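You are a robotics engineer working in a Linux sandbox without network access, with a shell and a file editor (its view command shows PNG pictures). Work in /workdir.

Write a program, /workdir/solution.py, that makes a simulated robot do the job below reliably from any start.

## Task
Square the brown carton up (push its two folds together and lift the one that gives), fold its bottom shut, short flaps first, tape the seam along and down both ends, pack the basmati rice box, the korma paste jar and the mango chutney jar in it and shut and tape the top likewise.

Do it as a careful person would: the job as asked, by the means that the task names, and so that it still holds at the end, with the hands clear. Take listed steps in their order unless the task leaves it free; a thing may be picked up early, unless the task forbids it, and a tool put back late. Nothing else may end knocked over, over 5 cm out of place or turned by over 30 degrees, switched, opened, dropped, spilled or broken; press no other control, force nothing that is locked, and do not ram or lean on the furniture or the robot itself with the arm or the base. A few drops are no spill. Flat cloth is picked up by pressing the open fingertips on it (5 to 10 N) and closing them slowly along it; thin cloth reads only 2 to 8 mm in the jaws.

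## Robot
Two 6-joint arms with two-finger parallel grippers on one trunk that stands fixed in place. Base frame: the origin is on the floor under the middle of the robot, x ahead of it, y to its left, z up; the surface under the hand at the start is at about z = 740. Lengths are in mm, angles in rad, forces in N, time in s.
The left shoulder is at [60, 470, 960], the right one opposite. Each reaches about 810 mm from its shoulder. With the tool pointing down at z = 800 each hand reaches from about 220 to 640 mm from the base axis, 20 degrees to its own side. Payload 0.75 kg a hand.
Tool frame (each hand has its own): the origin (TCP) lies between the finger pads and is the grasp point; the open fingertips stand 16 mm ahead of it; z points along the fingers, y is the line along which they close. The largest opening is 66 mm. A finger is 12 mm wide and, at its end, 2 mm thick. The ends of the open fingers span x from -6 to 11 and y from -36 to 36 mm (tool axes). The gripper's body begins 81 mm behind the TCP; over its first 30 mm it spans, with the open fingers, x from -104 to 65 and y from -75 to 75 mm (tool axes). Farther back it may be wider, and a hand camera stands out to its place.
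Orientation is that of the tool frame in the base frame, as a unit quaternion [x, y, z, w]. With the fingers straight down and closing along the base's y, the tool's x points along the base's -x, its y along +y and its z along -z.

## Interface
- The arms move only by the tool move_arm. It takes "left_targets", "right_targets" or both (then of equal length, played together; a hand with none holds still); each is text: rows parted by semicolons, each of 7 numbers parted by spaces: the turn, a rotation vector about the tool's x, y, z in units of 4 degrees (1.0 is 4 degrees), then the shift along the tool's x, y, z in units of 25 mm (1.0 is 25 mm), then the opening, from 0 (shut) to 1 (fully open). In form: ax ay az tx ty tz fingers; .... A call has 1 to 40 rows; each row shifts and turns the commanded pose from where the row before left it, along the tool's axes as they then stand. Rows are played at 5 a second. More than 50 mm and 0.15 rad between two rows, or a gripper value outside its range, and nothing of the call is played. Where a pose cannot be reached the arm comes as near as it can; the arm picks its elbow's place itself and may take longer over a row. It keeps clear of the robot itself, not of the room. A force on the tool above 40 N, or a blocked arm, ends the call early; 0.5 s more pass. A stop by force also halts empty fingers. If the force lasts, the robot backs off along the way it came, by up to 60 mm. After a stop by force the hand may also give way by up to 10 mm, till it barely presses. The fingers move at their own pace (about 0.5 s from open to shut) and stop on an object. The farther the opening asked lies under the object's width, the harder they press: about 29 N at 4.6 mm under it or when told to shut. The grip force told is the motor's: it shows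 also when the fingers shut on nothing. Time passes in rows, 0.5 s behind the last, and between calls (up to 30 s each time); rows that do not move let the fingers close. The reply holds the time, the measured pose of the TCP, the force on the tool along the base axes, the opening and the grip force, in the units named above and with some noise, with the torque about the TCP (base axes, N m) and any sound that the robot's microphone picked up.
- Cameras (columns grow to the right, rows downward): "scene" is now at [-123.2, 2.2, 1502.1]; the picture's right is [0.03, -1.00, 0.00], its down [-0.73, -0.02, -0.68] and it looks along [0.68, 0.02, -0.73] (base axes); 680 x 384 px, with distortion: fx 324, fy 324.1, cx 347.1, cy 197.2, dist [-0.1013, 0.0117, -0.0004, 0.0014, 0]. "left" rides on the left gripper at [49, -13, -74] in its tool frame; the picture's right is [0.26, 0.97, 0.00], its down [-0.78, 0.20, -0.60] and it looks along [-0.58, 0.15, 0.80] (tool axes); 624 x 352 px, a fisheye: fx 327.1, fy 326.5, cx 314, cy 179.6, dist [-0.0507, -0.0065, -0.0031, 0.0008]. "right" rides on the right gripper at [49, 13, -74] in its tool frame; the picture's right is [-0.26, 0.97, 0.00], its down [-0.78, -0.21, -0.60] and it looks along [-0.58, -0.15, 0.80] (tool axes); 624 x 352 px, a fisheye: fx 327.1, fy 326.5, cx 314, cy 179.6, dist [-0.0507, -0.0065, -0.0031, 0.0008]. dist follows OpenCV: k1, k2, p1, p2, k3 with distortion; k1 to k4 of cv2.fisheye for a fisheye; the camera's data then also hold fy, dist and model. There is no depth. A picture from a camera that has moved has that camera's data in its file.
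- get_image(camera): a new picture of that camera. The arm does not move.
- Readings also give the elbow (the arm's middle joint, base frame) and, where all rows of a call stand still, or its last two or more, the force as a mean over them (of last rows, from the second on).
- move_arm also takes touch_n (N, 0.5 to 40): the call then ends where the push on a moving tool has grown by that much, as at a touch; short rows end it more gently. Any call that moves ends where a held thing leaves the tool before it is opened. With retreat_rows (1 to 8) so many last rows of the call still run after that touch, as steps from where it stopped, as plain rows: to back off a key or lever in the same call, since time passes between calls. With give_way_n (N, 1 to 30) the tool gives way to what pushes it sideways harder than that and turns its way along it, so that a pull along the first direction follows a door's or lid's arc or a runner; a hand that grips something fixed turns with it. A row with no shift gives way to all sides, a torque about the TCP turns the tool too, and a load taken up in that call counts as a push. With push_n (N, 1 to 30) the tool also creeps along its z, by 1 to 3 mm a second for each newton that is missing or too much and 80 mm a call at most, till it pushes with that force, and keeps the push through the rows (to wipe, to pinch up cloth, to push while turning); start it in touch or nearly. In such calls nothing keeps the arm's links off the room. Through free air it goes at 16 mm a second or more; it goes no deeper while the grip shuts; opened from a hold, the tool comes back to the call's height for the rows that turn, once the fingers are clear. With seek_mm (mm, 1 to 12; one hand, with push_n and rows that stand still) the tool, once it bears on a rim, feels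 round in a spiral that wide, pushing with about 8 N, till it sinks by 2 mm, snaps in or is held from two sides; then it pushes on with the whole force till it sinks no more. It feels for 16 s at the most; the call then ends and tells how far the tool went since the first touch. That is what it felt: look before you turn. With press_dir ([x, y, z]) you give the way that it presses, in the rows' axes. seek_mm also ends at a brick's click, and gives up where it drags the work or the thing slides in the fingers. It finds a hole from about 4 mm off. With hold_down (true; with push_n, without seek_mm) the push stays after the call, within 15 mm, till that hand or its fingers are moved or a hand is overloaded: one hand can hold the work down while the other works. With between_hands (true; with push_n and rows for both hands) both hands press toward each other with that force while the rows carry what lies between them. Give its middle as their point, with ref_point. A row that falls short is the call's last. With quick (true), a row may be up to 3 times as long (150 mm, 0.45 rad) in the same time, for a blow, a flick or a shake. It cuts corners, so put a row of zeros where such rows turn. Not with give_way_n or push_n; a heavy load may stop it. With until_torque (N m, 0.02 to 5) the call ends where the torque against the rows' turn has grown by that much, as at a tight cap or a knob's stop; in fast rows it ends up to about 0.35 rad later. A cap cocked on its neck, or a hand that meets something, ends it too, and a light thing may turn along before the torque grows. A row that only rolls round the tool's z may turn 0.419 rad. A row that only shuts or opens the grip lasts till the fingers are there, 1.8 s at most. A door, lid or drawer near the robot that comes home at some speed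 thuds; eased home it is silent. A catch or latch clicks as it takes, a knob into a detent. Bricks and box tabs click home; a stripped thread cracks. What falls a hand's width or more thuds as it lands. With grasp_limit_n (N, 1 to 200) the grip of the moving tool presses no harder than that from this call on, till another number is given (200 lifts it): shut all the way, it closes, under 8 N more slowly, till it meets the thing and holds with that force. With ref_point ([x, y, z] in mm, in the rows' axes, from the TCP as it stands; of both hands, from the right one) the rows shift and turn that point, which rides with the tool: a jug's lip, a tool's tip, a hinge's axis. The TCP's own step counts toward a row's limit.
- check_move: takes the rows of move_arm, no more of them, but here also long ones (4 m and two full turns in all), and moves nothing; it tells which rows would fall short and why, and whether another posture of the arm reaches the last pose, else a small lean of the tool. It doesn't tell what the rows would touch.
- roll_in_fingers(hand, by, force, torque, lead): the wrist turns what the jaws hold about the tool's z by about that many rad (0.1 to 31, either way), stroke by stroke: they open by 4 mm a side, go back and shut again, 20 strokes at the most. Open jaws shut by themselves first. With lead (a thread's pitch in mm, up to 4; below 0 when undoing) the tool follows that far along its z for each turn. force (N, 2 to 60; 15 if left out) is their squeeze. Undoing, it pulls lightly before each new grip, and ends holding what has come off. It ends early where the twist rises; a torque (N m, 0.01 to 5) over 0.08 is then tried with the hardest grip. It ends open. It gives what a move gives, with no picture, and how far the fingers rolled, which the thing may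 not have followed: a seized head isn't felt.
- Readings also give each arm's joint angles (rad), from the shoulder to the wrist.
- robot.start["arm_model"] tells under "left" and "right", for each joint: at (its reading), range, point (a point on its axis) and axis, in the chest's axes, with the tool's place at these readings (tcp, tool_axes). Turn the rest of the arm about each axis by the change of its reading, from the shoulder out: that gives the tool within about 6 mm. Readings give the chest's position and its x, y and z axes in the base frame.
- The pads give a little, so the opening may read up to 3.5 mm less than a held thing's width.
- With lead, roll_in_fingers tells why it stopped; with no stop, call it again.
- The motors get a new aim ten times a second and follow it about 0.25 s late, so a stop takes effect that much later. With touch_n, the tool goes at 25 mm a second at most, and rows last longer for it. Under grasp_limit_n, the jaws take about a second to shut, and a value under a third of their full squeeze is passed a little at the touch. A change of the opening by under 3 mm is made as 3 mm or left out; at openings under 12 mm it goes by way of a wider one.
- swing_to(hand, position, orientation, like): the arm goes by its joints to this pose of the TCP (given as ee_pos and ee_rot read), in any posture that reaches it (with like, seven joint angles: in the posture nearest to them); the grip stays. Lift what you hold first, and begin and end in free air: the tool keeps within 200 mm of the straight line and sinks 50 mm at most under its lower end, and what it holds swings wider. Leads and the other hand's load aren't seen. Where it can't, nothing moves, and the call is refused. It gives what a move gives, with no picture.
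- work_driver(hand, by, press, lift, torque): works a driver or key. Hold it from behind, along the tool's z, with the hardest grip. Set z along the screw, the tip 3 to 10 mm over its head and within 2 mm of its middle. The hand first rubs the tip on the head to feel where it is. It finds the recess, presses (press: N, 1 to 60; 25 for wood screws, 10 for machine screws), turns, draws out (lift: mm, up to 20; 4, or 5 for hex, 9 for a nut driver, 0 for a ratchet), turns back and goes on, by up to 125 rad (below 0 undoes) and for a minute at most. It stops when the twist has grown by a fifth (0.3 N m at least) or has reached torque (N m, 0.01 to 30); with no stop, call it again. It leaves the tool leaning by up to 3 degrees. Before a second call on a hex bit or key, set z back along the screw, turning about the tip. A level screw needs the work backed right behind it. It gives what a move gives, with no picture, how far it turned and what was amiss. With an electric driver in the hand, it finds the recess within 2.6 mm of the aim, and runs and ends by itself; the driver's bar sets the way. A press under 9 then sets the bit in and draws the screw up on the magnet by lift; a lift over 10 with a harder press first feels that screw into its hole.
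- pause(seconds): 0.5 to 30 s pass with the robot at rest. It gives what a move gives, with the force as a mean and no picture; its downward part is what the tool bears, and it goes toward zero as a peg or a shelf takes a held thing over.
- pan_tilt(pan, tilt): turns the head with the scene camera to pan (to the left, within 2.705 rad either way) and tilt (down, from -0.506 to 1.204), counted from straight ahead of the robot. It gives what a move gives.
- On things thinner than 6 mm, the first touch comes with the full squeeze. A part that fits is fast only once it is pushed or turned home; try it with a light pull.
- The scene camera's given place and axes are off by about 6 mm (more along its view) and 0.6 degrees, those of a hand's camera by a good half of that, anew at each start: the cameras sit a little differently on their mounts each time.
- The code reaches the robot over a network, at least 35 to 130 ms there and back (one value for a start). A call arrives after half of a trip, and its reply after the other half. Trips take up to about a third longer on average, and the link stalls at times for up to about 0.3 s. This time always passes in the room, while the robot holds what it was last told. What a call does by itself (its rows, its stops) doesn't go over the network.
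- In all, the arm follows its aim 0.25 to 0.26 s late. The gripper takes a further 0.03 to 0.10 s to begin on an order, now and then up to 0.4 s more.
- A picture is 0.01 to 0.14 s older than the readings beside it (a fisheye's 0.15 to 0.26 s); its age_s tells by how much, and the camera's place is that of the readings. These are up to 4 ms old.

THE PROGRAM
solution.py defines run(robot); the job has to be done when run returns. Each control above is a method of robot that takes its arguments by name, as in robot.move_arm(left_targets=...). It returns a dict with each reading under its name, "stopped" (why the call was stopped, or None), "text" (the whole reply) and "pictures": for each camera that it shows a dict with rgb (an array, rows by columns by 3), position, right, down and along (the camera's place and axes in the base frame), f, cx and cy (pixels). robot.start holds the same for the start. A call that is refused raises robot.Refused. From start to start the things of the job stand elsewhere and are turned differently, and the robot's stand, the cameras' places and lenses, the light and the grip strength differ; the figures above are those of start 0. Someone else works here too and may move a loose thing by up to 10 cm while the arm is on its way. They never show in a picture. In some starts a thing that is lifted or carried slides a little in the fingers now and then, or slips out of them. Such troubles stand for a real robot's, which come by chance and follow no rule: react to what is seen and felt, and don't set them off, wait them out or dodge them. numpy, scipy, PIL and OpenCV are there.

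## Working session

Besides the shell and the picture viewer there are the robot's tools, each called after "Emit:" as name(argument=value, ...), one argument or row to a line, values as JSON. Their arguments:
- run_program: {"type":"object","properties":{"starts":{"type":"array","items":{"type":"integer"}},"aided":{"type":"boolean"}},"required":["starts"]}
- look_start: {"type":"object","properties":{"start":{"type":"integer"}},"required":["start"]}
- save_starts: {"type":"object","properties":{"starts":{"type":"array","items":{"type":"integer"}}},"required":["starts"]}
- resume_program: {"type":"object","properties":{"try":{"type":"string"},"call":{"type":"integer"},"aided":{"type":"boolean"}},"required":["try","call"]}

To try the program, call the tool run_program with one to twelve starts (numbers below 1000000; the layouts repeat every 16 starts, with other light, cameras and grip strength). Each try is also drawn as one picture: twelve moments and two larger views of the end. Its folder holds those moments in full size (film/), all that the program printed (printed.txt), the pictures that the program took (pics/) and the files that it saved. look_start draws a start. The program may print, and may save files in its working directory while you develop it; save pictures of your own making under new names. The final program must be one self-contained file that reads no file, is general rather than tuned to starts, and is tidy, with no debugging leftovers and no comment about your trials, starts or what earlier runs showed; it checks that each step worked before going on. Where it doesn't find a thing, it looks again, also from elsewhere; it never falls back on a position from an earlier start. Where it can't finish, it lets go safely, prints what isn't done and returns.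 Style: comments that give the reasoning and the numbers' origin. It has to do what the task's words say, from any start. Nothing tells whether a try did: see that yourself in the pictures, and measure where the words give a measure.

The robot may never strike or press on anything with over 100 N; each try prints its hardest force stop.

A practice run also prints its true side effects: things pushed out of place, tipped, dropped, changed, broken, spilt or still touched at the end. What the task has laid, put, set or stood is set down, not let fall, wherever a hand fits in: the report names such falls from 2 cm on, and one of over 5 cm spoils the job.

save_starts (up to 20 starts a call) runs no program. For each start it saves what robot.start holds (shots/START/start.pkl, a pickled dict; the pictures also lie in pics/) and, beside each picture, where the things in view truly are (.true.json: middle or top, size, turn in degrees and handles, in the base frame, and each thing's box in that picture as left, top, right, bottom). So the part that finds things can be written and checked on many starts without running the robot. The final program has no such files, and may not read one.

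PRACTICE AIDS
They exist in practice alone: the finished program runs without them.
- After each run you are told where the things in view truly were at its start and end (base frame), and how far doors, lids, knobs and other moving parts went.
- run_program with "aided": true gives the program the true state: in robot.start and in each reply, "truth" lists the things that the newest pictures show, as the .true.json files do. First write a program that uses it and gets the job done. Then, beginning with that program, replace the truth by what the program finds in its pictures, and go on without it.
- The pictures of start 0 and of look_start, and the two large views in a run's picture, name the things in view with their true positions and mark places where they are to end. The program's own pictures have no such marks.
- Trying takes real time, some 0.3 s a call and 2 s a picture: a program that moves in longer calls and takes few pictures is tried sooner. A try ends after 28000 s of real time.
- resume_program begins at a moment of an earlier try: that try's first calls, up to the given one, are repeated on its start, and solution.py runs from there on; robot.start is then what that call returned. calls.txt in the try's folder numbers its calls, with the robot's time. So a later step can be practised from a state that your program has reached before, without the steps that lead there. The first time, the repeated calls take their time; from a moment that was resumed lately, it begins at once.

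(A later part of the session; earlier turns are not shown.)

```bash
cd /workdir && ls && ls runs | tail -5 && wc -l src/* dev/over.py && cat bld
```

```text
__pycache__
bld
dev
last
lg
mk
pics
rr
runs
shots
solution.py
src
start0
work
095_start2
096_start2
097_start2
098_start2
099_start2
  100 src/a_head.py
  253 src/b_arms.py
   31 src/c_model.py
  593 src/e_job.py
  139 dev/over.py
 1116 total
#!/usr/bin/env python3
# bld [eyes=truth] [last=N] [loud=i:level,...] [from=run@call] [x=extra.py] [final]
import sys,glob,os,py_compile
a=dict(x.split('=',1) if '=' in x else (x,1) for x in sys.argv[1:])
src=''.join(open(f).read() for f in sorted(glob.glob('/workdir/src/*.py')))
if 'final' not in a:
    res=None
    if 'from' in a:
        r,c=a['from'].split('@'); res=(os.path.basename(sorted(glob.glob(f'/workdir/runs/{r}*'))[0]),int(c))
    loud={int(k):int(v) for k,v in (x.split(':') for x in a.get('loud','').split(',') if x)}
    src+=f"\nRESUME={res!r}; EYES={a.get('eyes','truth')!r}; LAST={int(a.get('last',99))}; LOUD={loud!r}\n"+open('/workdir/dev/over.py').read()
    if 'x' in a: src+=open(a['x']).read()
open('/workdir/solution.py','w').write(src); py_compile.compile('/workdir/solution.py',doraise=True)
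```

```bash
cd /workdir && cat src/a_head.py src/b_arms.py
```

```text
"""Squares the brown carton, shuts and tapes its bottom, packs it, and shuts and tapes its top.

Lengths are in mm and angles in degrees, in the robot's base frame.
"""
from collections import namedtuple

import cv2
import numpy as np
from scipy import ndimage, optimize
from scipy.spatial.transform import Rotation

X, Y, Z = np.eye(3)
HANDS = ("left", "right")
SIDE = {"left": 1, "right": -1}
TABLE = 740.0


class Setback(Exception):
    """A step did not go as planned; the job lets go, looks again and goes on from what it sees."""


class GiveUp(Exception):
    """The job cannot be carried on."""


# ------------------------------------------------------------------------------------------------
# Geometry
# ------------------------------------------------------------------------------------------------

def vec(*numbers):
    return np.array(numbers, float)


def norm(v):
    return float(np.linalg.norm(v))


def unit(v):
    return np.asarray(v, float) / np.linalg.norm(v)


def level(v):
    return vec(v[0], v[1], 0)


def sin(degrees):
    return np.sin(np.radians(degrees))


def cos(degrees):
    return np.cos(np.radians(degrees))


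def heading(degrees):
    return vec(cos(degrees), sin(degrees), 0)


def bearing(v):
    return float(np.degrees(np.arctan2(v[1], v[0])))


def wrap(degrees, period=360):
    return (degrees + period / 2) % period - period / 2


def turn(axis, degrees):
    return Rotation.from_rotvec(unit(axis) * np.radians(degrees)).as_matrix()


def angle_between(first, second):
    return float(np.degrees(Rotation.from_matrix(first.T @ second).magnitude()))


def tool_axes(fingers, jaws):
    """The tool's axes with its fingers along one direction, closing as nearly as may be along another."""
    z = unit(fingers)
    y = unit(jaws - z * (jaws @ z))
    return np.column_stack([np.cross(y, z), y, z])


class Frame:
    """A place on the table. w points along the bearing psi and u a quarter turn to the left of it.

    For the carton, u runs along its long walls toward the left hand's end, w away from the robot.
    """

    def __init__(self, centre, psi):
        self.c, self.psi = level(centre), float(psi)
        self.w, self.u = heading(psi), heading(psi + 90)

    def at(self, u, w, z):
        return self.c + u * self.u + w * self.w + z * Z

    def local(self, point):
        d = point - self.c
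        return vec(d @ self.u, d @ self.w, d[2])

    def near(self, other, mm, degrees):
        return norm(self.c - other.c) <= mm and abs(wrap(self.psi - other.psi)) <= degrees


# ------------------------------------------------------------------------------------------------
# The arms
# ------------------------------------------------------------------------------------------------

# Sizes from robot.start["arm_model"]. The upper arm is cranked by 60 mm over its 300 mm.
SHOULDER = {h: vec(60, 470 * SIDE[h], 960) for h in HANDS}
UPPER_ARM, FOREARM, WRIST_TO_TCP = 305.9, 300.0, 199.7
CRANK = np.degrees(np.arctan2(60, 300))
JOINT_LOW = vec(-172, -102, 4, -172, -103, -173)
JOINT_HIGH = vec(172, 69.5, 176, 172, 124, 173)
STRETCH = 588        # shoulder to wrist; 10 mm more and the robot calls the arm stretched
TIP = 16             # the fingertips stand this far ahead of the TCP
OPENING = 66
DOWN = tool_axes(-Z, Y)


class Pose(namedtuple("Pose", "p axes grip", defaults=[None])):
    """The TCP's place, the tool's axes and the opening (0 to 1; None leaves it as it is)."""

    def shifted(self, step):
        return self._replace(p=self.p + step)

    def gripping(self, grip):
        return self._replace(grip=grip)


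# Straight ahead of each shoulder the arms hide nothing of the work from the head's camera.
HOME = {h: Pose(vec(300, 470 * SIDE[h], 1060), DOWN) for h in HANDS}


def stretch(hand, pose):
    return norm(pose.p - WRIST_TO_TCP * pose.axes[:, 2] - SHOULDER[hand])


def joints_for(hand, pose):
    """Waist, shoulder, elbow, roll, pitch and twist for a pose, with the elbow up; None if too far."""
    d = pose.p - WRIST_TO_TCP * pose.axes[:, 2] - SHOULDER[hand]
    length = norm(d)
    if length > STRETCH + 9:
        return None
    ahead = unit(level(d))
    side = np.cross(Z, ahead)
    rise = np.arctan2(d[2], d @ ahead) + np.arccos(
        (UPPER_ARM ** 2 + length ** 2 - FOREARM ** 2) / (2 * UPPER_ARM * length))
    fore = unit(d - UPPER_ARM * (ahead * np.cos(rise) + Z * np.sin(rise)))
    shoulder = 90 - np.degrees(rise) - CRANK
    elbow = 90 - np.degrees(np.arctan2(fore[2], fore @ ahead)) - shoulder
    _, y, z = pose.axes.T
    up = np.cross(fore, side)
    roll = np.arctan2(z @ side, -(z @ up))
    hinge = side * np.cos(roll) + up * np.sin(roll)
    pitch = np.arccos(np.clip(fore @ z, -1, 1))
    twist = np.arctan2(np.cross(hinge, y) @ z, hinge @ y)
    return vec(bearing(ahead), shoulder, elbow, *np.degrees([roll, pitch, twist]))


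def pose_for(hand, joints):
    waist, shoulder, elbow, roll, pitch, twist = joints
    ahead, side = heading(waist), heading(waist + 90)
    upper = ahead * sin(shoulder + CRANK) + Z * cos(shoulder + CRANK)
    fore = ahead * sin(shoulder + elbow) + Z * cos(shoulder + elbow)
    up = np.cross(fore, side)
    z = fore * cos(pitch) + (side * sin(roll) - up * cos(roll)) * sin(pitch)
    hinge = side * cos(roll) + up * sin(roll)
    y = hinge * cos(twist) + np.cross(z, hinge) * sin(twist)
    return Pose(SHOULDER[hand] + UPPER_ARM * upper + FOREARM * fore + WRIST_TO_TCP * z, tool_axes(z, y))


def within_reach(hand, pose, axis=None):
    """The pose, leaned about its TCP (about the given axis, else toward the shoulder) till the arm reaches it."""
    if axis is None:
        axis = np.cross(pose.axes[:, 2], SHOULDER[hand] - pose.p)
    for degrees in range(60):
        leaned = min((pose._replace(axes=turn(axis, sign * degrees) @ pose.axes) for sign in (1, -1)),
                     key=lambda option: stretch(hand, option))
        if stretch(hand, leaned) <= STRETCH and joints_for(hand, leaned)[1] <= 66:
            return leaned
    raise Setback(f"the {hand} hand cannot reach {pose.p.round()}")


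def either_way(hand, pose, twist):
    """The jaws grip alike after half a turn: the way round that leaves the last joint nearer to twist."""
    def miss(option):
        return abs(joints_for(hand, within_reach(hand, option))[5] - twist)
    return min((pose, pose._replace(axes=pose.axes @ turn(Z, 180))), key=miss)


def fingers_at(hand, tip, outward, lean, camera, grip=0):
    """Fingertips at a point, the wrist leaned outward, the hand's camera turned from there by so many degrees."""
    x = turn(Z, camera) @ outward
    axes = turn(np.cross(Z, outward), lean) @ tool_axes(-Z, np.cross(-Z, x))
    return within_reach(hand, Pose(tip - TIP * axes[:, 2], axes, grip))


def overreach(hand, point, force):
    """How far beyond a point the soft arm must aim to push on it with a force (N).

    The waist gives about 0.75 degrees per N m and shoulder and elbow a third of that; along the
    arm only the wrist gives.
    """
    out = level(point - SHOULDER[hand])
    lever = out @ out / 1000
    ahead = unit(out)
    side = np.cross(Z, ahead)
    return (side * (force @ side) * (0.013 * lever + 0.3) + ahead * (force @ ahead) * 0.3
            + Z * force[2] * (0.0045 * lever + 0.2))


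class Arms:
    """Moves the arms by absolute poses. The robot takes steps from its last aim, so that is kept here."""

    def __init__(self, robot):
        self.robot, self.reply = robot, robot.start
        self.aim = {h: self.measured(h).gripping(min(1, self.width(h) / OPENING)) for h in HANDS}
        self.heard = ""

    def call(self, control, **arguments):
        try:
            reply = getattr(self.robot, control)(**arguments)
        except self.robot.Refused as refusal:
            raise Setback(f"{control} was refused: {refusal}") from None
        if "left_ee_pos" in reply:
            self.reply = reply
        self.heard += " ".join(line for line in reply["text"].splitlines() if line.startswith("heard"))
        return reply

    def measured(self, hand):
        return Pose(vec(*self.reply[hand + "_ee_pos"]), Rotation.from_quat(self.reply[hand + "_ee_rot"]).as_matrix())

    def width(self, hand):
        return self.reply[hand + "_width"]

    def force(self, hand):
        return vec(*self.reply[hand + "_contact_force"])

    def play(self, paths, **options):
        """Plays a pose a row for each hand. A call that ends early is a setback."""
        for hand, path in paths.items():
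            joints = [joints_for(hand, pose) for pose in path]
            if any(q is None or (q < JOINT_LOW).any() or (q > JOINT_HIGH).any() for q in joints):
                raise Setback(f"the {hand} arm cannot follow its way to {path[-1].p.round()}")
        for first in range(0, max(map(len, paths.values())), 40):
            rows = {}
            for hand, path in paths.items():
                lines = []
                for pose in path[first:first + 40]:
                    last = self.aim[hand]
                    pose = pose.gripping(last.grip if pose.grip is None else pose.grip)
                    spin = np.degrees(Rotation.from_matrix(last.axes.T @ pose.axes).as_rotvec()) / 4
                    shift = last.axes.T @ (pose.p - last.p) / 25
                    lines.append(" ".join(f"{n:.4f}" for n in (*spin, *shift, pose.grip)))
                    self.aim[hand] = pose
                rows[hand + "_targets"] = ";".join(lines)
            reply = self.call("move_arm", **rows, **options)
            if reply["stopped"] or "out of reach" in reply["text"] or "clear of" in reply["text"]:
                for hand in paths:
                    self.aim[hand] = self.measured(hand).gripping(self.aim[hand].grip)
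                raise Setback(reply["stopped"] or "an arm fell short of its way")

    def glide(self, ways, step=30, spin=6, rest=0, **options):
        """Straight lines through each hand's pose or poses, the hands abreast, at most step mm and spin degrees a row."""
        ways = {h: [way] if isinstance(way, Pose) else way for h, way in ways.items()}
        paths = {h: [self.aim[h]] for h in ways}
        for goals in zip(*ways.values()):
            legs = [(paths[h][-1], goal) for h, goal in zip(ways, goals)]
            count = int(np.ceil(max(max(norm(b.p - a.p) / step, angle_between(a.axes, b.axes) / spin, 1)
                                    for a, b in legs)))
            for hand, (a, b) in zip(ways, legs):
                swing = Rotation.from_matrix(a.axes.T @ b.axes).as_rotvec()
                paths[hand] += [Pose(a.p + (b.p - a.p) * t, a.axes @ Rotation.from_rotvec(swing * t).as_matrix(), b.grip)
                                for t in np.arange(1, count + 1) / count]
        self.play({h: path[1:] + path[-1:] * rest for h, path in paths.items()}, **options)

    def shift(self, steps, **options):
        self.glide({h: self.aim[h].shifted(step) for h, step in steps.items()}, **options)

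    def raised(self, hand, height):
        """The hand's aim, straight up to at least this height, leaned if the arm needs that."""
        return within_reach(hand, self.aim[hand].shifted(Z * max(0, height - self.aim[hand].p[2])))

    def grip(self, openings):
        """Four still rows let the fingers get there."""
        self.glide({h: self.aim[h].gripping(opening) for h, opening in openings.items()}, rest=3)

    def swing(self, goals, step=42, spin=8):
        """Through free air by the joints, which takes a long turn of the tool the way round that the wrist allows."""
        ends = {h: (joints_for(h, self.aim[h]), joints_for(h, goal)) for h, goal in goals.items()}
        if any(q is None for pair in ends.values() for q in pair):
            raise Setback("a pose is out of reach")
        count = 1
        while True:
            paths = {h: [pose_for(h, a + (b - a) * t).gripping(goals[h].grip) for t in np.linspace(0, 1, count + 1)]
                     for h, (a, b) in ends.items()}
            if all(norm(b.p - a.p) < step and angle_between(a.axes, b.axes) < spin
                   for path in paths.values() for a, b in zip(path, path[1:])):
                return self.play({h: path[1:] for h, path in paths.items()})
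            count += 1 + count // 6

    def put_at(self, hand, pose):
        """The robot's own joint move. Its aim is absolute, so it also mends ours after stops and pushes."""
        waist, shoulder, elbow, roll, pitch, twist = np.radians(joints_for(hand, pose))
        sign = -SIDE[hand]
        self.call("swing_to", hand=hand, position=pose.p.tolist(),
                  orientation=Rotation.from_matrix(pose.axes).as_quat().tolist(),
                  like=[float(q) for q in (sign * waist, shoulder, 0, elbow, sign * roll, pitch, sign * twist)])
        self.aim[hand] = pose.gripping(self.aim[hand].grip)

    def settle(self, points, weights=(1, 1, 0), within=5):
        """Weight and friction leave the tool off its aim: move the aim by the miss. Friction swallows less than 5 mm."""
        for _ in range(2):
            misses = {h: (point - self.measured(h).p) * weights for h, point in points.items()}
            misses = {h: miss for h, miss in misses.items() if norm(miss) > within}
            if not misses:
                return
            self.shift(misses, step=8, rest=1)

    def set_down(self, heights):
        """Lowers hands, expected to meet the table at those readings, till they stop following their aim."""
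        self.shift({h: Z * min(0, z + 9 - self.measured(h).p[2]) for h, z in heights.items()}, step=8, rest=1)
        sinking = list(heights)
        free = {h: self.force(h)[2] for h in heights}
        for _ in range(9):
            before = {h: self.measured(h).p[2] for h in sinking}
            self.shift({h: -4 * Z for h in sinking}, rest=1)
            sinking = [h for h in sinking if before[h] > heights[h] + 13
                       or before[h] - self.measured(h).p[2] > 1.5 and self.force(h)[2] < max(free[h], 4) + 5]
            if not sinking:
                return
        raise Setback(f"the {sinking[0]} hand does not come down where the table should be")

    @staticmethod
    def aside(hand, pose, height):
        """A pose over the work and nearer to the hand's shoulder, where the tool can turn clear of the other hand."""
        p = pose.p + 110 * unit(level(SHOULDER[hand] - pose.p))
        return within_reach(hand, pose._replace(p=vec(p[0], p[1], max(p[2], height))))

    def come(self, goals, height):
        """From home to poses over the work, whose highest part the fingertips clear at the given height."""
        self.swing({h: self.aside(h, goal, height) for h, goal in goals.items()})
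        self.glide({h: [within_reach(h, goal.shifted(Z * max(0, height - goal.p[2]))), goal]
                    for h, goal in goals.items()}, step=25, rest=1)

    def leave(self, hands, height):
        """Straight up to the given height, aside and home."""
        ways = {}
        for hand in hands:
            over = self.raised(hand, height)
            ways[hand] = [over, self.aside(hand, over, height)]
        self.glide(ways, step=20)
        for hand in hands:
            self.put_at(hand, HOME[hand])
```

```bash
cd /workdir && cat src/c_model.py dev/over.py
```

```text
# ------------------------------------------------------------------------------------------------
# The things of the job, as measured
# ------------------------------------------------------------------------------------------------

HALF_LONG, HALF_SHORT, CARD = 110, 75, 3.5     # half the carton's inside, and the card's thickness
HALF_WALL, FLAP = 51, 76
SHORT_DROP = 4                                 # the short flaps hinge one card's thickness under the long ones
LYING, BOTTOM_UP, ON_SIDE, UPRIGHT = "lying", "bottom up", "on its side", "upright"
# Height of the upper long flaps' hinges: on its open top flaps, and on its shut bottom.
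HINGE = {BOTTOM_UP: TABLE + 177, UPRIGHT: TABLE + 105}


class Carton(namedtuple("Carton", "stance frame shear flaps")):
    """Shear is the angle at the left fold: 2 when flat, 90 when square.

    Flaps are the bottom's left, right, front and back, then the top's: 0 in line with the wall,
    90 shut. The frame is at the middle of the lowest wall when lying, else at the carton's middle.
    """


Good = namedtuple("Good", "p yaw")
RICE, KORMA, MANGO = "rice box", "korma jar", "mango jar"
GOODS = (RICE, KORMA, MANGO)
RICE_HALF, JAR_RADIUS, GOOD_HEIGHT = (52.5, 23), 27, 69



def discs(name, middle, yaw):
    """Middles of the jar-sized discs that cover a thing: the rice box counts as three in a row."""
    return [middle + along * heading(yaw) for along in ((-32, 0, 32) if name == RICE else (0,))]

# ---------------- development overlay ----------------
import os, pickle, sys, traceback, time
np.set_printoptions(precision=1, suppress=True, linewidth=220)
TRUTH = {}; FRESH = set(); N = [0]
def _short(n): return n.replace('brown carton ', '')
_call = Arms.call
def call(self, control, **k):
    N[0] += 1
    try: r = _call(self, control, **k)
    except Setback:
        N[0] -= 1; raise
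    if control in ('get_image', 'move_arm') and r.get('truth'): FRESH.clear()
    for t in r.get('truth', []):
        TRUTH[_short(t['name'])] = t
        if control in ('get_image', 'move_arm'): FRESH.add(_short(t['name']))
    for l in r['text'].split('\n'):
        if not l.startswith(('time', 'left_', 'right_', 'chest', 'head pan', 'taken', 'stops so far', 'left joints allow', 'right joints allow', 'heard: rip')) or 'snap' in l: print(f'    >>[{N[0]}]', l[:250])
    if control == 'get_image':
        c = k['camera']; os.makedirs('p', exist_ok=True); p = r['pictures'][c]
        pickle.dump((p, r.get('truth'), {a: v for a, v in self.reply.items() if a not in ('pictures', 'truth')}, dict(NOTE)), open(f'p/{N[0]:03d}{c[0]}.pkl', 'wb'))
    elif VERBOSE[0] and control in ('move_arm', 'swing_to'):
        hs = [h for h in HANDS if h + '_targets' in k or k.get('hand') == h]
        print(f'  [{N[0]}]', *[f'{h[0]} {self.measured(h).p.round().astype(int)} e{(self.measured(h).p - self.aim[h].p).round().astype(int)} F{self.force(h).round().astype(int)} w{self.width(h)} |' for h in hs], brief() if control == 'move_arm' else '')
        if VERBOSE[0] > 1: NOTE['what'] = 'film'; self.call('get_image', camera='scene')
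    return r
Arms.call = call
VERBOSE = [0]; NOTE = {}
WALLS = ('left', 'right', 'front', 'back')
def angles(all=False):
    return ' '.join(''.join(w[0] for w in k.split()) + f"={TRUTH[k]['now']:.0f}" for k in sorted(FRESH) if 'now' in TRUTH[k] and 1.5 < abs(TRUTH[k]['now']) and (k == "left wall" or not 88 < TRUTH[k]["now"] < 92) and k not in ('back wall', 'right wall'))
def brief():
    try: c = true_carton(TRUTH, FRESH, JOB[0].carton)
    except Exception: c = None
    return (f"({c.frame.c[0]:.0f},{c.frame.c[1]:.0f}) {wrap(c.frame.psi):.0f} t{NOTE['tilt']:.0f} " if c else '') + angles()
def true_carton(T, fresh, guess=None):
    sh = next((f(T[k]['now']) for k, f in (('left wall', lambda a: a), ('right wall', lambda a: a), ('back wall', lambda a: 180 - a)) if k in fresh and 'now' in T[k]), T['left wall']['now'] if 'left wall' in T else guess.shear if guess else 90)
    d = vec(-sin(sh), -cos(sh), 0)
    mid = {'front': -76.75 * d, 'back': 76.75 * d, 'left': 111.75 * Y, 'right': -111.75 * Y}
    if sh < 60:
        o = -75 * d; n = vec(-cos(sh), sin(sh), 0); e = 3.5 * X
        mid = {'front': o, 'back': -o - e, 'left': 110 * Y - e, 'right': -110 * Y}
    A, B = [], []
    for s in WALLS:
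        k = 'brown carton' if s == 'front' else s + ' wall'
        if k in fresh: A.append(mid[s]); B.append(T[k]['centre'])
        for end, z in (('bottom', -1), ('top', 1)):
            k = f'{s} {end} flap'
            if k in fresh: A.append(mid[s] + z * Z * (51 if s in ('front', 'back') else 47)); B.append(T[k]['pivot'])
    if 'brown carton' in fresh and 'inside' in fresh:
        C = vec(*T['brown carton']['centre']); y = heading(T['brown carton']['yaw']); y = y * np.sign(y @ (guess.frame.u if guess else Y))
        A += [mid['front'] + vec(-76.5, 0, -45), mid['front'] + 100 * Y]; B += [T['inside']['top'], C + 100 * y]
    if len(A) < 3: return None
    A, B = np.array(A), np.array(B, float); R = Rotation.align_vectors(B - B.mean(0), A - A.mean(0))[0].as_matrix(); c = B.mean(0) - R @ A.mean(0)
    st = max(((LYING, -R[2, 0]), (ON_SIDE, R[2, 0]), (UPRIGHT, R[2, 2]), (BOTTOM_UP, -R[2, 2]), ('end', abs(R[2, 1]))), key=lambda x: x[1])
    if st[0] == LYING: c = c + R @ mid['front']
    flaps = tuple(T[k]['now'] if k in T else (guess.flaps[i] if guess else 0) for i, k in enumerate(f'{s} {e} flap' for e in ('bottom', 'top') for s in WALLS))
    out = Carton(st[0], Frame(c, bearing(R[:, 1]) - 90), sh, flaps); NOTE['tilt'] = np.degrees(np.arccos(min(1, st[1]))); NOTE['z'] = c[2]
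    return out
def tell(c): return f'{c.stance} {c.frame.c[:2]} psi {wrap(c.frame.psi):.1f} sh {c.shear:.0f} flaps {np.round(c.flaps).astype(int)}'
TNAME = {RICE: 'basmati rice box', KORMA: 'korma paste jar', MANGO: 'mango chutney jar'}
def true_gun(T):
    g = T['red tape gun']; return Frame(g['centre'], g['yaw'])
def true_roller(T, axes):
    g = T['red tape gun']; C = vec(*g['centre']); e = unit(C - g['handles'][0]); up = -(axes @ turn(Y, -GUN_LEAN))[:, 2]
    gz = unit(up - e * (e @ up)); gx = turn(gz, -10.36) @ e
    return C + 138 * gx - 55 * np.cross(gz, gx)
class TruthEyes:
    def __init__(s, arms): s.arms = arms
    def pic(s, cam, what, **k): NOTE.clear(); NOTE.update(what=what, **k); return s.arms.call('get_image', camera=cam)
    def calibrate(s):
        a = s.arms; a.call('pan_tilt', pan=-0.04, tilt=0.88)
        for l, r in (((340, 70, 870), (340, -190, 870)), ((430, 190, 860), (450, -400, 860))):
            g = {'left': fingers_at('left', vec(*l), Y, 20, 90), 'right': fingers_at('right', vec(*r), -Y, 20, -90)}
            a.swing({h: p.shifted(60 * Z) for h, p in g.items()}); a.glide(g, rest=2); s.pic('scene', 'calib')
        for h in HANDS: a.put_at(h, HOME[h])
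    def flat_carton(s): return s.carton(Carton(LYING, LYING_AT, 2, (0,) * 8))
    def carton(s, guess):
        s.pic('scene', 'carton', guess=(guess.stance, guess.frame.c, guess.frame.psi, guess.shear, guess.flaps)); c = true_carton(TRUTH, FRESH, guess); n = N[0]
        for cam in ('right',):
            if c is None or (guess.shear < 80 and not FRESH & {'left wall', 'right wall', 'back wall'}):
                had = set(FRESH); s.pic(cam, 'extra'); FRESH.update(had); c = true_carton(TRUTH, FRESH, guess)
        if c is not None: pickle.dump((c.stance, c.frame.c, c.frame.psi, c.shear, c.flaps, NOTE['tilt'], NOTE['z']), open(f'p/{n:03d}.true', 'wb'))
        if c is None: print('   no carton in truth', FRESH); return guess
        print(f'   [{N[0]}]', tell(c), f"tilt {NOTE['tilt']:.0f} z {NOTE['z']:.0f}", '' if c.stance == guess.stance else 'WRONG STANCE')
        if c.stance != guess.stance: raise GiveUp('stance')
        return c
    def goods(s):
        s.pic('scene', 'goods'); return {n: Good(level(TRUTH[t]['centre']), TRUTH[t]['yaw']) for n, t in TNAME.items() if t in TRUTH}
    def good_under_hand(s, name, good):
        s.pic('left', 'good', name=name, guess=(good.p, good.yaw)); t = TRUTH[TNAME[name]]; print('    ', name, t['centre'], t['yaw'], t.get('tilt'), 'was', good.p[:2])
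        return Good(level(t['centre']), t['yaw'])
    def room(s, name, goods):
        star = TRUTH['gold star']['centre'] if 'gold star' in TRUTH else (395, 245, 0); print('   star', star if 'gold star' in TRUTH else None)
        D = [(g.p + a * heading(g.yaw), 27) for n, g in goods.items() if n != name for a in ((-30, 0, 30) if n == RICE else (0,))] + [(level(star), 30)]
        D += [(level(star) + vec(-65 + i * 62, 61 + 31 * i + j * 62, 0), 15) for i in range(2) for j in range(3)] + [(level(star) + vec(90 + 20 * i, 25 + j * 20, 0), 22) for j in range(8) for i in range(3)] + [(level(star) + vec(235, 150 + j * 40, 0), 30) for j in range(7)]
        return lambda P: np.minimum(np.min([np.linalg.norm(P - c, axis=1) - r for c, r in D], 0), P[:, 0] - (star[0] - 215) + 10)
    def gun(s):
        s.pic('scene', 'gun')
        if 'red tape gun' not in FRESH:
            s.arms.put_at('right', Pose(vec(400, -500, 1020), DOWN)); s.pic('right', 'gun')
        return true_gun(TRUTH)
    def roller(s, guess):
        s.pic('scene', 'roller', guess=guess); m = s.arms.measured('right')
        if 'red tape gun' not in FRESH: print('   gun not in truth'); return guess
        r = m.axes.T @ (true_roller(TRUTH, m.axes) - m.p); print(f'   [{N[0]}] roller', turn(Y, GUN_LEAN) @ r, JOB[0].carton.frame.local(m.p + m.axes @ r)); return r
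if EYES == 'truth': Eyes = TruthEyes
JOB = []
def save(job, i):
    os.makedirs('state', exist_ok=True); a = job.arms
    st = dict(job={k: v for k, v in vars(job).items() if k not in ('arms', 'eyes')}, aim=a.aim, eyes={k: v for k, v in vars(job.eyes).items() if k != 'arms'}, i=i, T=TRUTH, reply={k: v for k, v in a.reply.items() if k != 'pictures'})
    import io
    class P(pickle.Pickler):
        def reducer_override(s, o):
            if type(o).__name__ in ('Pose', 'Carton', 'Good'): return dict, ({'_t': type(o).__name__, 'a': tuple(o)},)
            if type(o).__name__ == 'Frame': return dict, ({'_t': 'Frame', 'a': (o.c, o.psi)},)
            return NotImplemented
    P(open(f'state/{N[0]}.pkl', 'wb')).dump(st)
def revive(o):
    if isinstance(o, dict): return globals()[o['_t']](*map(revive, o['a'])) if '_t' in o else {k: revive(v) for k, v in o.items()}
    if type(o) in (list, tuple): return type(o)(map(revive, o))
    return o
def run(robot):
    old = sys.stdout; sys.stdout = open('log.txt', 'w', buffering=1)
    try:
        job = Job(robot); JOB.append(job); first = 0
        if RESUME:
            st = revive(pickle.load(open(f'/workdir/runs/{RESUME[0]}/state/{RESUME[1]}.pkl', 'rb')))
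            vars(job).update(st['job']); job.arms.aim = st['aim']; vars(job.eyes).update(st['eyes']); first = st['i']; TRUTH.update(st['T']); N[0] = RESUME[1]; job.arms.reply = st['reply']
        for i in range(first, min(LAST + 1, len(Job.STEPS))):
            save(job, i); VERBOSE[0] = LOUD.get(i, 0); print(f'== {i} {Job.STEPS[i]} @{N[0]} t={job.arms.reply["time"]:.0f} real {time.time() - T0:.0f}')
            getattr(job, Job.STEPS[i])()
        save(job, i + 1); print('== done @', N[0], f'real {time.time() - T0:.0f}')
    except Exception:
        print(''.join(traceback.format_exc().splitlines(True)[-14:]).replace('~', '').replace('^', ''))
        try: NOTE['what'] = 'film'; job.arms.call('get_image', camera='scene')
        except Exception: pass
    sys.stdout = old
T0 = time.time()
```

```bash
cd /workdir && sed -n 1,300p src/e_job.py
```

```text
# ------------------------------------------------------------------------------------------------
# The job
# ------------------------------------------------------------------------------------------------

# Where the carton is worked on. Only near this place and turn do both hands reach all its flaps
# and the tape gun both its end walls.
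WORK = Frame((342, -52), 58)
LYING_AT = Frame((415, -85), 0)
STANDING_AT = Frame((352, -50), 0)
# What the carton and the left fingers sweep: while it lies, and while it is turned over.
SWEPT = ([LYING_AT.at(u, w, 0) for u in (-300, 135) for w in (-127, 127)] + [LYING_AT.at(240, 0, 0)]
         + [WORK.at(u, w, 0) for u in (-120, 120) for w in (-90, 170)])

GUN_LEAN = 45
ROLLER = turn(Y, -GUN_LEAN) @ vec(192, 30, 0)


def both(make):
    return {hand: make(hand, SIDE[hand]) for hand in HANDS}


def on_flap(hand, frame, outward, half, hinge, angle, radius, lean, camera, gap=6, aside=0):
    """Fingertips gap mm outside a flap that stands at an angle, radius mm from its hinge."""
    tip = (frame.c + outward * (half - radius * sin(angle) + gap * cos(angle))
           + Z * (hinge + radius * cos(angle) + gap * sin(angle)) + aside)
    return fingers_at(hand, tip, outward, lean, camera)


def on_short_flap(hand, frame, stance, angle, radius, lean, push=0, **more):
    outward = SIDE[hand] * frame.u
    pose = on_flap(hand, frame, outward, HALF_LONG, HINGE[stance] - SHORT_DROP, angle, radius, lean, -135, **more)
    return pose.shifted(overreach(hand, pose.p, -push * outward))


def on_long_flap(hand, frame, stance, angle, gap=6, up=0):
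    s = SIDE[hand]
    tip = frame.at(s * 30, s * (HALF_SHORT - 60 * sin(angle) + gap * cos(angle)),
                   HINGE[stance] + 60 * cos(angle) + gap * sin(angle) + up)
    return fingers_at(hand, tip, s * unit(frame.u + 0.8 * frame.w), 30, 180)


def pinching(frame, point, pitch, swung=0):
    """Jaws that close on a flap whose hinge runs along u, the fingers pitched down from w."""
    fingers = frame.w * cos(pitch) - Z * sin(pitch)
    return Pose(point, tool_axes(fingers, np.cross(frame.u, fingers)) @ turn(Y, swung))


class Job:
    def __init__(self, robot):
        self.arms = Arms(robot)
        self.eyes = Eyes(self.arms)
        self.carton = None
        self.goods = {}
        self.packed = []
        self.gun_rest = None
        self.roller = ROLLER

    def look(self, **expected):
        self.carton = self.eyes.carton(self.carton._replace(**expected))
        return self.carton.frame

    def begin(self):
        for hand in HANDS:
            self.arms.put_at(hand, HOME[hand])
        self.eyes.calibrate()
        self.carton = self.eyes.flat_carton()

    # --- goods ---------------------------------------------------------------------------------

    @staticmethod
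    def grip_on(name, good):
        p = vec(good.p[0], good.p[1], TABLE + 57)
        if name == RICE:
            pose = either_way("left", Pose(p, tool_axes(-Z, heading(good.yaw + 90))), 0)
        else:
            pose = Pose(p, tool_axes(-Z, np.cross(Z, p - SHOULDER["left"])))
        return pose

    def pick(self, name):
        arms = self.arms
        for _ in range(4):
            good = self.goods[name]
            upright = self.grip_on(name, good)
            grip = within_reach("left", upright)
            hover = grip.shifted(48 * Z)
            arms.swing({"left": within_reach("left", grip.shifted(190 * Z)).gripping(1)})
            arms.glide({"left": hover}, step=20, rest=1)
            arms.settle({"left": hover.p})
            seen = self.eyes.good_under_hand(name, good)
            self.goods[name] = seen
            if norm(seen.p - good.p) < 15:
                break
            arms.glide({"left": within_reach("left", grip.shifted(190 * Z))})
        else:
            raise Setback(f"the {name} does not stay put")
        arms.shift({"left": level(seen.p - good.p) + Z * (grip.p[2] - arms.measured("left").p[2])}, step=8, rest=1)
        arms.settle({"left": grip.p + level(seen.p - good.p)}, weights=(1, 1, 1))
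        arms.grip({"left": 0})
        if not 36 < arms.width("left") < 58:
            raise Setback(f"the {name} is not in the jaws")
        return upright.axes.T @ grip.axes, arms.measured("left").p[2] - TABLE

    def put(self, name, pose, height, over):
        arms = self.arms
        arms.glide({"left": arms.raised("left", over)}, step=15)
        arms.swing({"left": within_reach("left", pose.shifted(Z * (over - pose.p[2])))}, step=25, spin=6)
        pose = within_reach("left", pose.shifted(Z * height))
        hover = within_reach("left", pose.shifted(75 * Z))
        arms.glide({"left": hover}, step=12, rest=1)
        arms.settle({"left": hover.p})
        arms.glide({"left": pose._replace(p=arms.aim["left"].p - 45 * Z)}, step=8)
        arms.set_down({"left": pose.p[2]})
        arms.grip({"left": (arms.width("left") + 11) / OPENING})
        arms.glide({"left": arms.raised("left", over)}, step=12)

    def off_the_work(self, points):
        """How far each point lies outside what the work sweeps, the flat carton's present place included."""
        corners = SWEPT + [self.carton.frame.at(u, w, 0) for u, w in ((135, -127), (235, 0), (135, 127))]
        hull = cv2.convexHull(np.float32(corners)[:, :2].copy())
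        return np.array([-cv2.pointPolygonTest(hull, (p[0], p[1]), True) for p in points])

    def in_the_way(self, name):
        good = self.goods[name]
        return (self.off_the_work(discs(name, good.p, good.yaw)).min() < JAR_RADIUS + 22
                or stretch("left", self.grip_on(name, good)) > STRETCH + 5)

    def parking(self, name, room):
        """The roomiest spot near the work, and outside it, where the hand can take the thing from straight above."""
        x, y = np.mgrid[260:620:8, 100:520:8]
        spots = np.stack([x.ravel(), y.ravel(), 0 * x.ravel()], 1).astype(float)
        reach = np.linalg.norm(spots - level(SHOULDER["left"]), axis=1)
        spots = spots[(reach > 235) & (reach < 570)]
        best = None
        for yaw in (90, 135, 0) if name == RICE else (0,):
            outside = np.min([self.off_the_work(disc) for disc in discs(name, spots, yaw)], 0) - JAR_RADIUS
            free = np.min([room(disc) for disc in discs(name, spots, yaw)], 0) - JAR_RADIUS
            cost = outside + 10 * np.maximum(0, 30 - free) + 1e4 * ((outside < 36) | (free < 10))
            if best is None or cost.min() < best[0]:
                best = cost.min(), Good(spots[cost.argmin()], yaw)
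        if best[0] >= 1e4:
            raise GiveUp(f"there is no room to put the {name} aside")
        return best[1]

    def make_room(self):
        while True:
            self.goods = self.eyes.goods()
            names = [name for name in GOODS if self.in_the_way(name)]
            if not names:
                return
            name = min(names, key=lambda n: norm(self.goods[n].p - SHOULDER["left"]))
            spot = self.parking(name, self.eyes.room(name, self.goods))
            lean, height = self.pick(name)
            # A leaned grip must keep its lean; turn it so that the wrist stays bent, off its singular straight.
            plain = self.grip_on(name, spot)
            options = [Pose(plain.p, turn(Z, spin) @ plain.axes @ lean)
                       for spin in ((0, 180) if name == RICE else (0, 60, -60, 120, -120))]

            def awkward(pose):
                q = joints_for("left", pose)
                if q is None or (pose.p - 104 * pose.axes[:, 0])[0] < 200:
                    return 1e3
                return abs(q[5]) / 10 + max(0, abs(q[5]) - 160) * 10 + max(0, 25 - q[4]) * 2

            self.put(name, Pose(spot.p + TABLE * Z, min(options, key=awkward).axes), height, TABLE + 165)
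            self.arms.put_at("left", HOME["left"])

    def pack(self):
        arms = self.arms
        for name, u, w in ((RICE, 60, 0), (KORMA, -2, -32), (MANGO, -2, 32)):
            frame = self.look()
            self.goods.update(self.eyes.goods())
            lean, height = self.pick(name)
            pose = Pose(frame.at(u, w, TABLE + 2 * CARD), tool_axes(-Z, frame.u * np.sign(w or 1)))
            pose = either_way("left", pose.shifted(height * Z), 0).shifted(-height * Z) if name == RICE else pose
            self.put(name, pose, height, TABLE + 255)
            arms.put_at("left", HOME["left"])
            self.packed.append(name)

    # --- squaring up ---------------------------------------------------------------------------

    @staticmethod
    def at_folds(frame, shear=0, push=0, gap=0, up=0, jaws=0):
        """Fingertips at the lying carton's folds, pushing them together with so many N.

        The left tip is leaned till only its edge touches, about as high as that fold's crease.
        The right hand is leaned as far as the tape gun beside it allows. With its jaws apart,
        its outer finger stands on the table and its inner finger is the one that pushes.
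        """
        inner = (jaws / 2 + 2) * (frame.u * cos(25) + Z * sin(25))
        fold = {"left": frame.at(112 + gap, 0, TABLE + 1 + up),
                "right": frame.at(-110 - 152 * cos(shear) - gap, 0, TABLE + 152 * sin(shear) + up)
                + 2 * inner[2] * Z - inner}
        line = unit(fold["left"] - fold["right"])
        return lambda hand: fingers_at(
            hand, fold[hand] + overreach(hand, fold[hand], (-0.7 if hand == "left" else 1) * push * line),
            SIDE[hand] * frame.u, *((37, 90) if hand == "left" else (25, -90, jaws / OPENING)))

    def land_at_folds(self, frame, hands, jaws=0):
        """Feels for the table beside the folds; gives what to add to each hand's poses to be level with it."""
        arms = self.arms
        hover, beside = (self.at_folds(frame, gap=15, up=up, jaws=jaws) for up in (30, 0))
        arms.come({h: hover(h) for h in hands}, TABLE + 160)
        arms.settle({h: hover(h).p for h in hands})
        arms.set_down({h: beside(h).p[2] + 2 for h in hands})
        return {h: Z * (arms.measured(h).p[2] - beside(h).p[2]) for h in hands}

    def through(self, offsets, *ways, **options):
        self.arms.glide({h: [way(h).shifted(offset) for way in ways] for h, offset in offsets.items()}, **options)

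    def fetch(self):
        """Slides the flat carton to where both hands work well; never to the right, where the tape gun lies."""
        frame = self.look()
        place = Frame((LYING_AT.c[0], max(LYING_AT.c[1], frame.c[1])), 0)
        met = frame
        while norm(level(met.at(HALF_LONG, 0, 0) - SHOULDER["left"])) > 650:
            met = Frame(met.at(5, 0, 0), met.psi)
        if not met.near(frame, 10, 1):
            place, push, hands = Frame(met.at(15, 0, 0), met.psi), 0, ["right"]
        elif not frame.near(place, 20, 7):
            push, hands = 8, HANDS
        else:
            return True
        skim = {h: offset + 5 * Z for h, offset in self.land_at_folds(frame, hands).items()}
        halfway = Frame((frame.c + place.c) / 2, (frame.psi + place.psi) / 2)
        self.through(skim, self.at_folds(frame, gap=15), self.at_folds(frame),
                     *[self.at_folds(stage, push=push) for stage in (frame, halfway, place)], step=8, spin=2, rest=1)
        self.through(skim, self.at_folds(place), self.at_folds(place, gap=18, up=10), step=10)
        self.arms.leave(hands, TABLE + 160)
        self.carton = self.carton._replace(frame=place)

    def fetch_all(self):
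        for _ in range(4):
            if self.fetch():
                return

    def open_up(self, jaws=16.5):
        """Flat, the walls are a toggle only 3 mm off its dead point, which gives only to a push right at the creases.

        The right crease is 8.7 mm high: jaws 16.5 mm apart and leaned by 25 degrees put the inner tip there.
        """
        arms, frame = self.arms, self.carton.frame
        offsets = self.land_at_folds(frame, HANDS, jaws)
        # The left tip stays where it is, pressed on the table, and the right one slides the carton up to it.
        offsets["left"] -= 2 * Z
        offsets["right"] += 3 * Z
        frame = Frame(frame.at(15, 0, 0), frame.psi)

        def stage(shear, push=0, **more):
            return self.at_folds(frame, shear, push, jaws=jaws, **more)

        def span():
            left, right = (pose.p + TIP * pose.axes[:, 2] for pose in map(arms.measured, HANDS))
            return norm(left - right)

        self.through(offsets, stage(0), stage(0, 12), step=7, rest=1)
        for hand in HANDS:
            offsets[hand] += frame.u * (frame.u @ (arms.measured(hand).p - stage(0)(hand).p))
        self.through(offsets, stage(0, 21), step=7, rest=1)
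        flat = span()
        self.through(offsets, stage(10, 21), step=6, rest=3)
        self.through(offsets, stage(20, 20), stage(36, 14), step=6, rest=2)
        print("span", flat, span())
        # Opened by 30 degrees, the folds are 12 mm nearer to each other.
        if not 7 < flat - span() < 45:
            self.through(offsets, stage(15, 8), stage(-2, 5), stage(0, gap=20), step=7)
            raise Setback("the flat carton does not open")
        self.through(offsets, stage(48, 9), stage(62, 7), stage(75, 7), stage(90, 7), step=8, spin=3, rest=2)
        self.through(offsets, stage(60, 3), stage(35), stage(35, gap=25, up=15), step=12, spin=4)
        arms.leave(HANDS, TABLE + 200)
        self.look(frame=frame, shear=32)

    def stand_up(self):
        arms = self.arms
        frame, shear = self.carton.frame, self.carton.shear
        grip = frame.at(-150 * cos(shear), -HALF_WALL - 58, TABLE + 8 + 150 * sin(shear))
        before = pinching(frame, grip - 26 * frame.w + 32 * Z, 50).gripping(1)
        arms.swing({"right": before.shifted(110 * Z)})
        arms.glide({"right": before}, step=20)
        arms.glide({"right": pinching(frame, grip + 3 * Z, 42)}, step=10, spin=3, rest=1)
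        arms.grip({"right": 0})
        if arms.width("right") < 1.5:
            raise Setback("the bottom flap is not in the jaws")
        stand = STANDING_AT.at(-75 * cos(shear), 75 * sin(shear), HINGE[BOTTOM_UP] + 58)
        arms.glide({"right": [pinching(frame, grip + 70 * Z + 10 * frame.w, 50),
                              pinching(frame, grip + 140 * Z + 30 * frame.w, 65),
                              pinching(STANDING_AT, stand + 50 * Z, 90)]}, step=15, spin=4, rest=1)
        arms.glide({"right": pinching(STANDING_AT, stand, 90)}, step=8, rest=1)
        arms.grip({"right": 0.5})
        arms.leave(["right"], TABLE + 300)
        self.look(stance=BOTTOM_UP, frame=STANDING_AT, shear=26)

    def pinch_short_flaps(self, twist):
        """Takes both upper short flaps; gives the hands' poses for any place and shear of the carton."""
        arms, carton = self.arms, self.carton
        height = HINGE[carton.stance] - SHORT_DROP + 68

        def plain(frame, shear, s):
            return Pose(frame.at(s * HALF_LONG, 0, height), tool_axes(-Z, heading(frame.psi + shear)))
```

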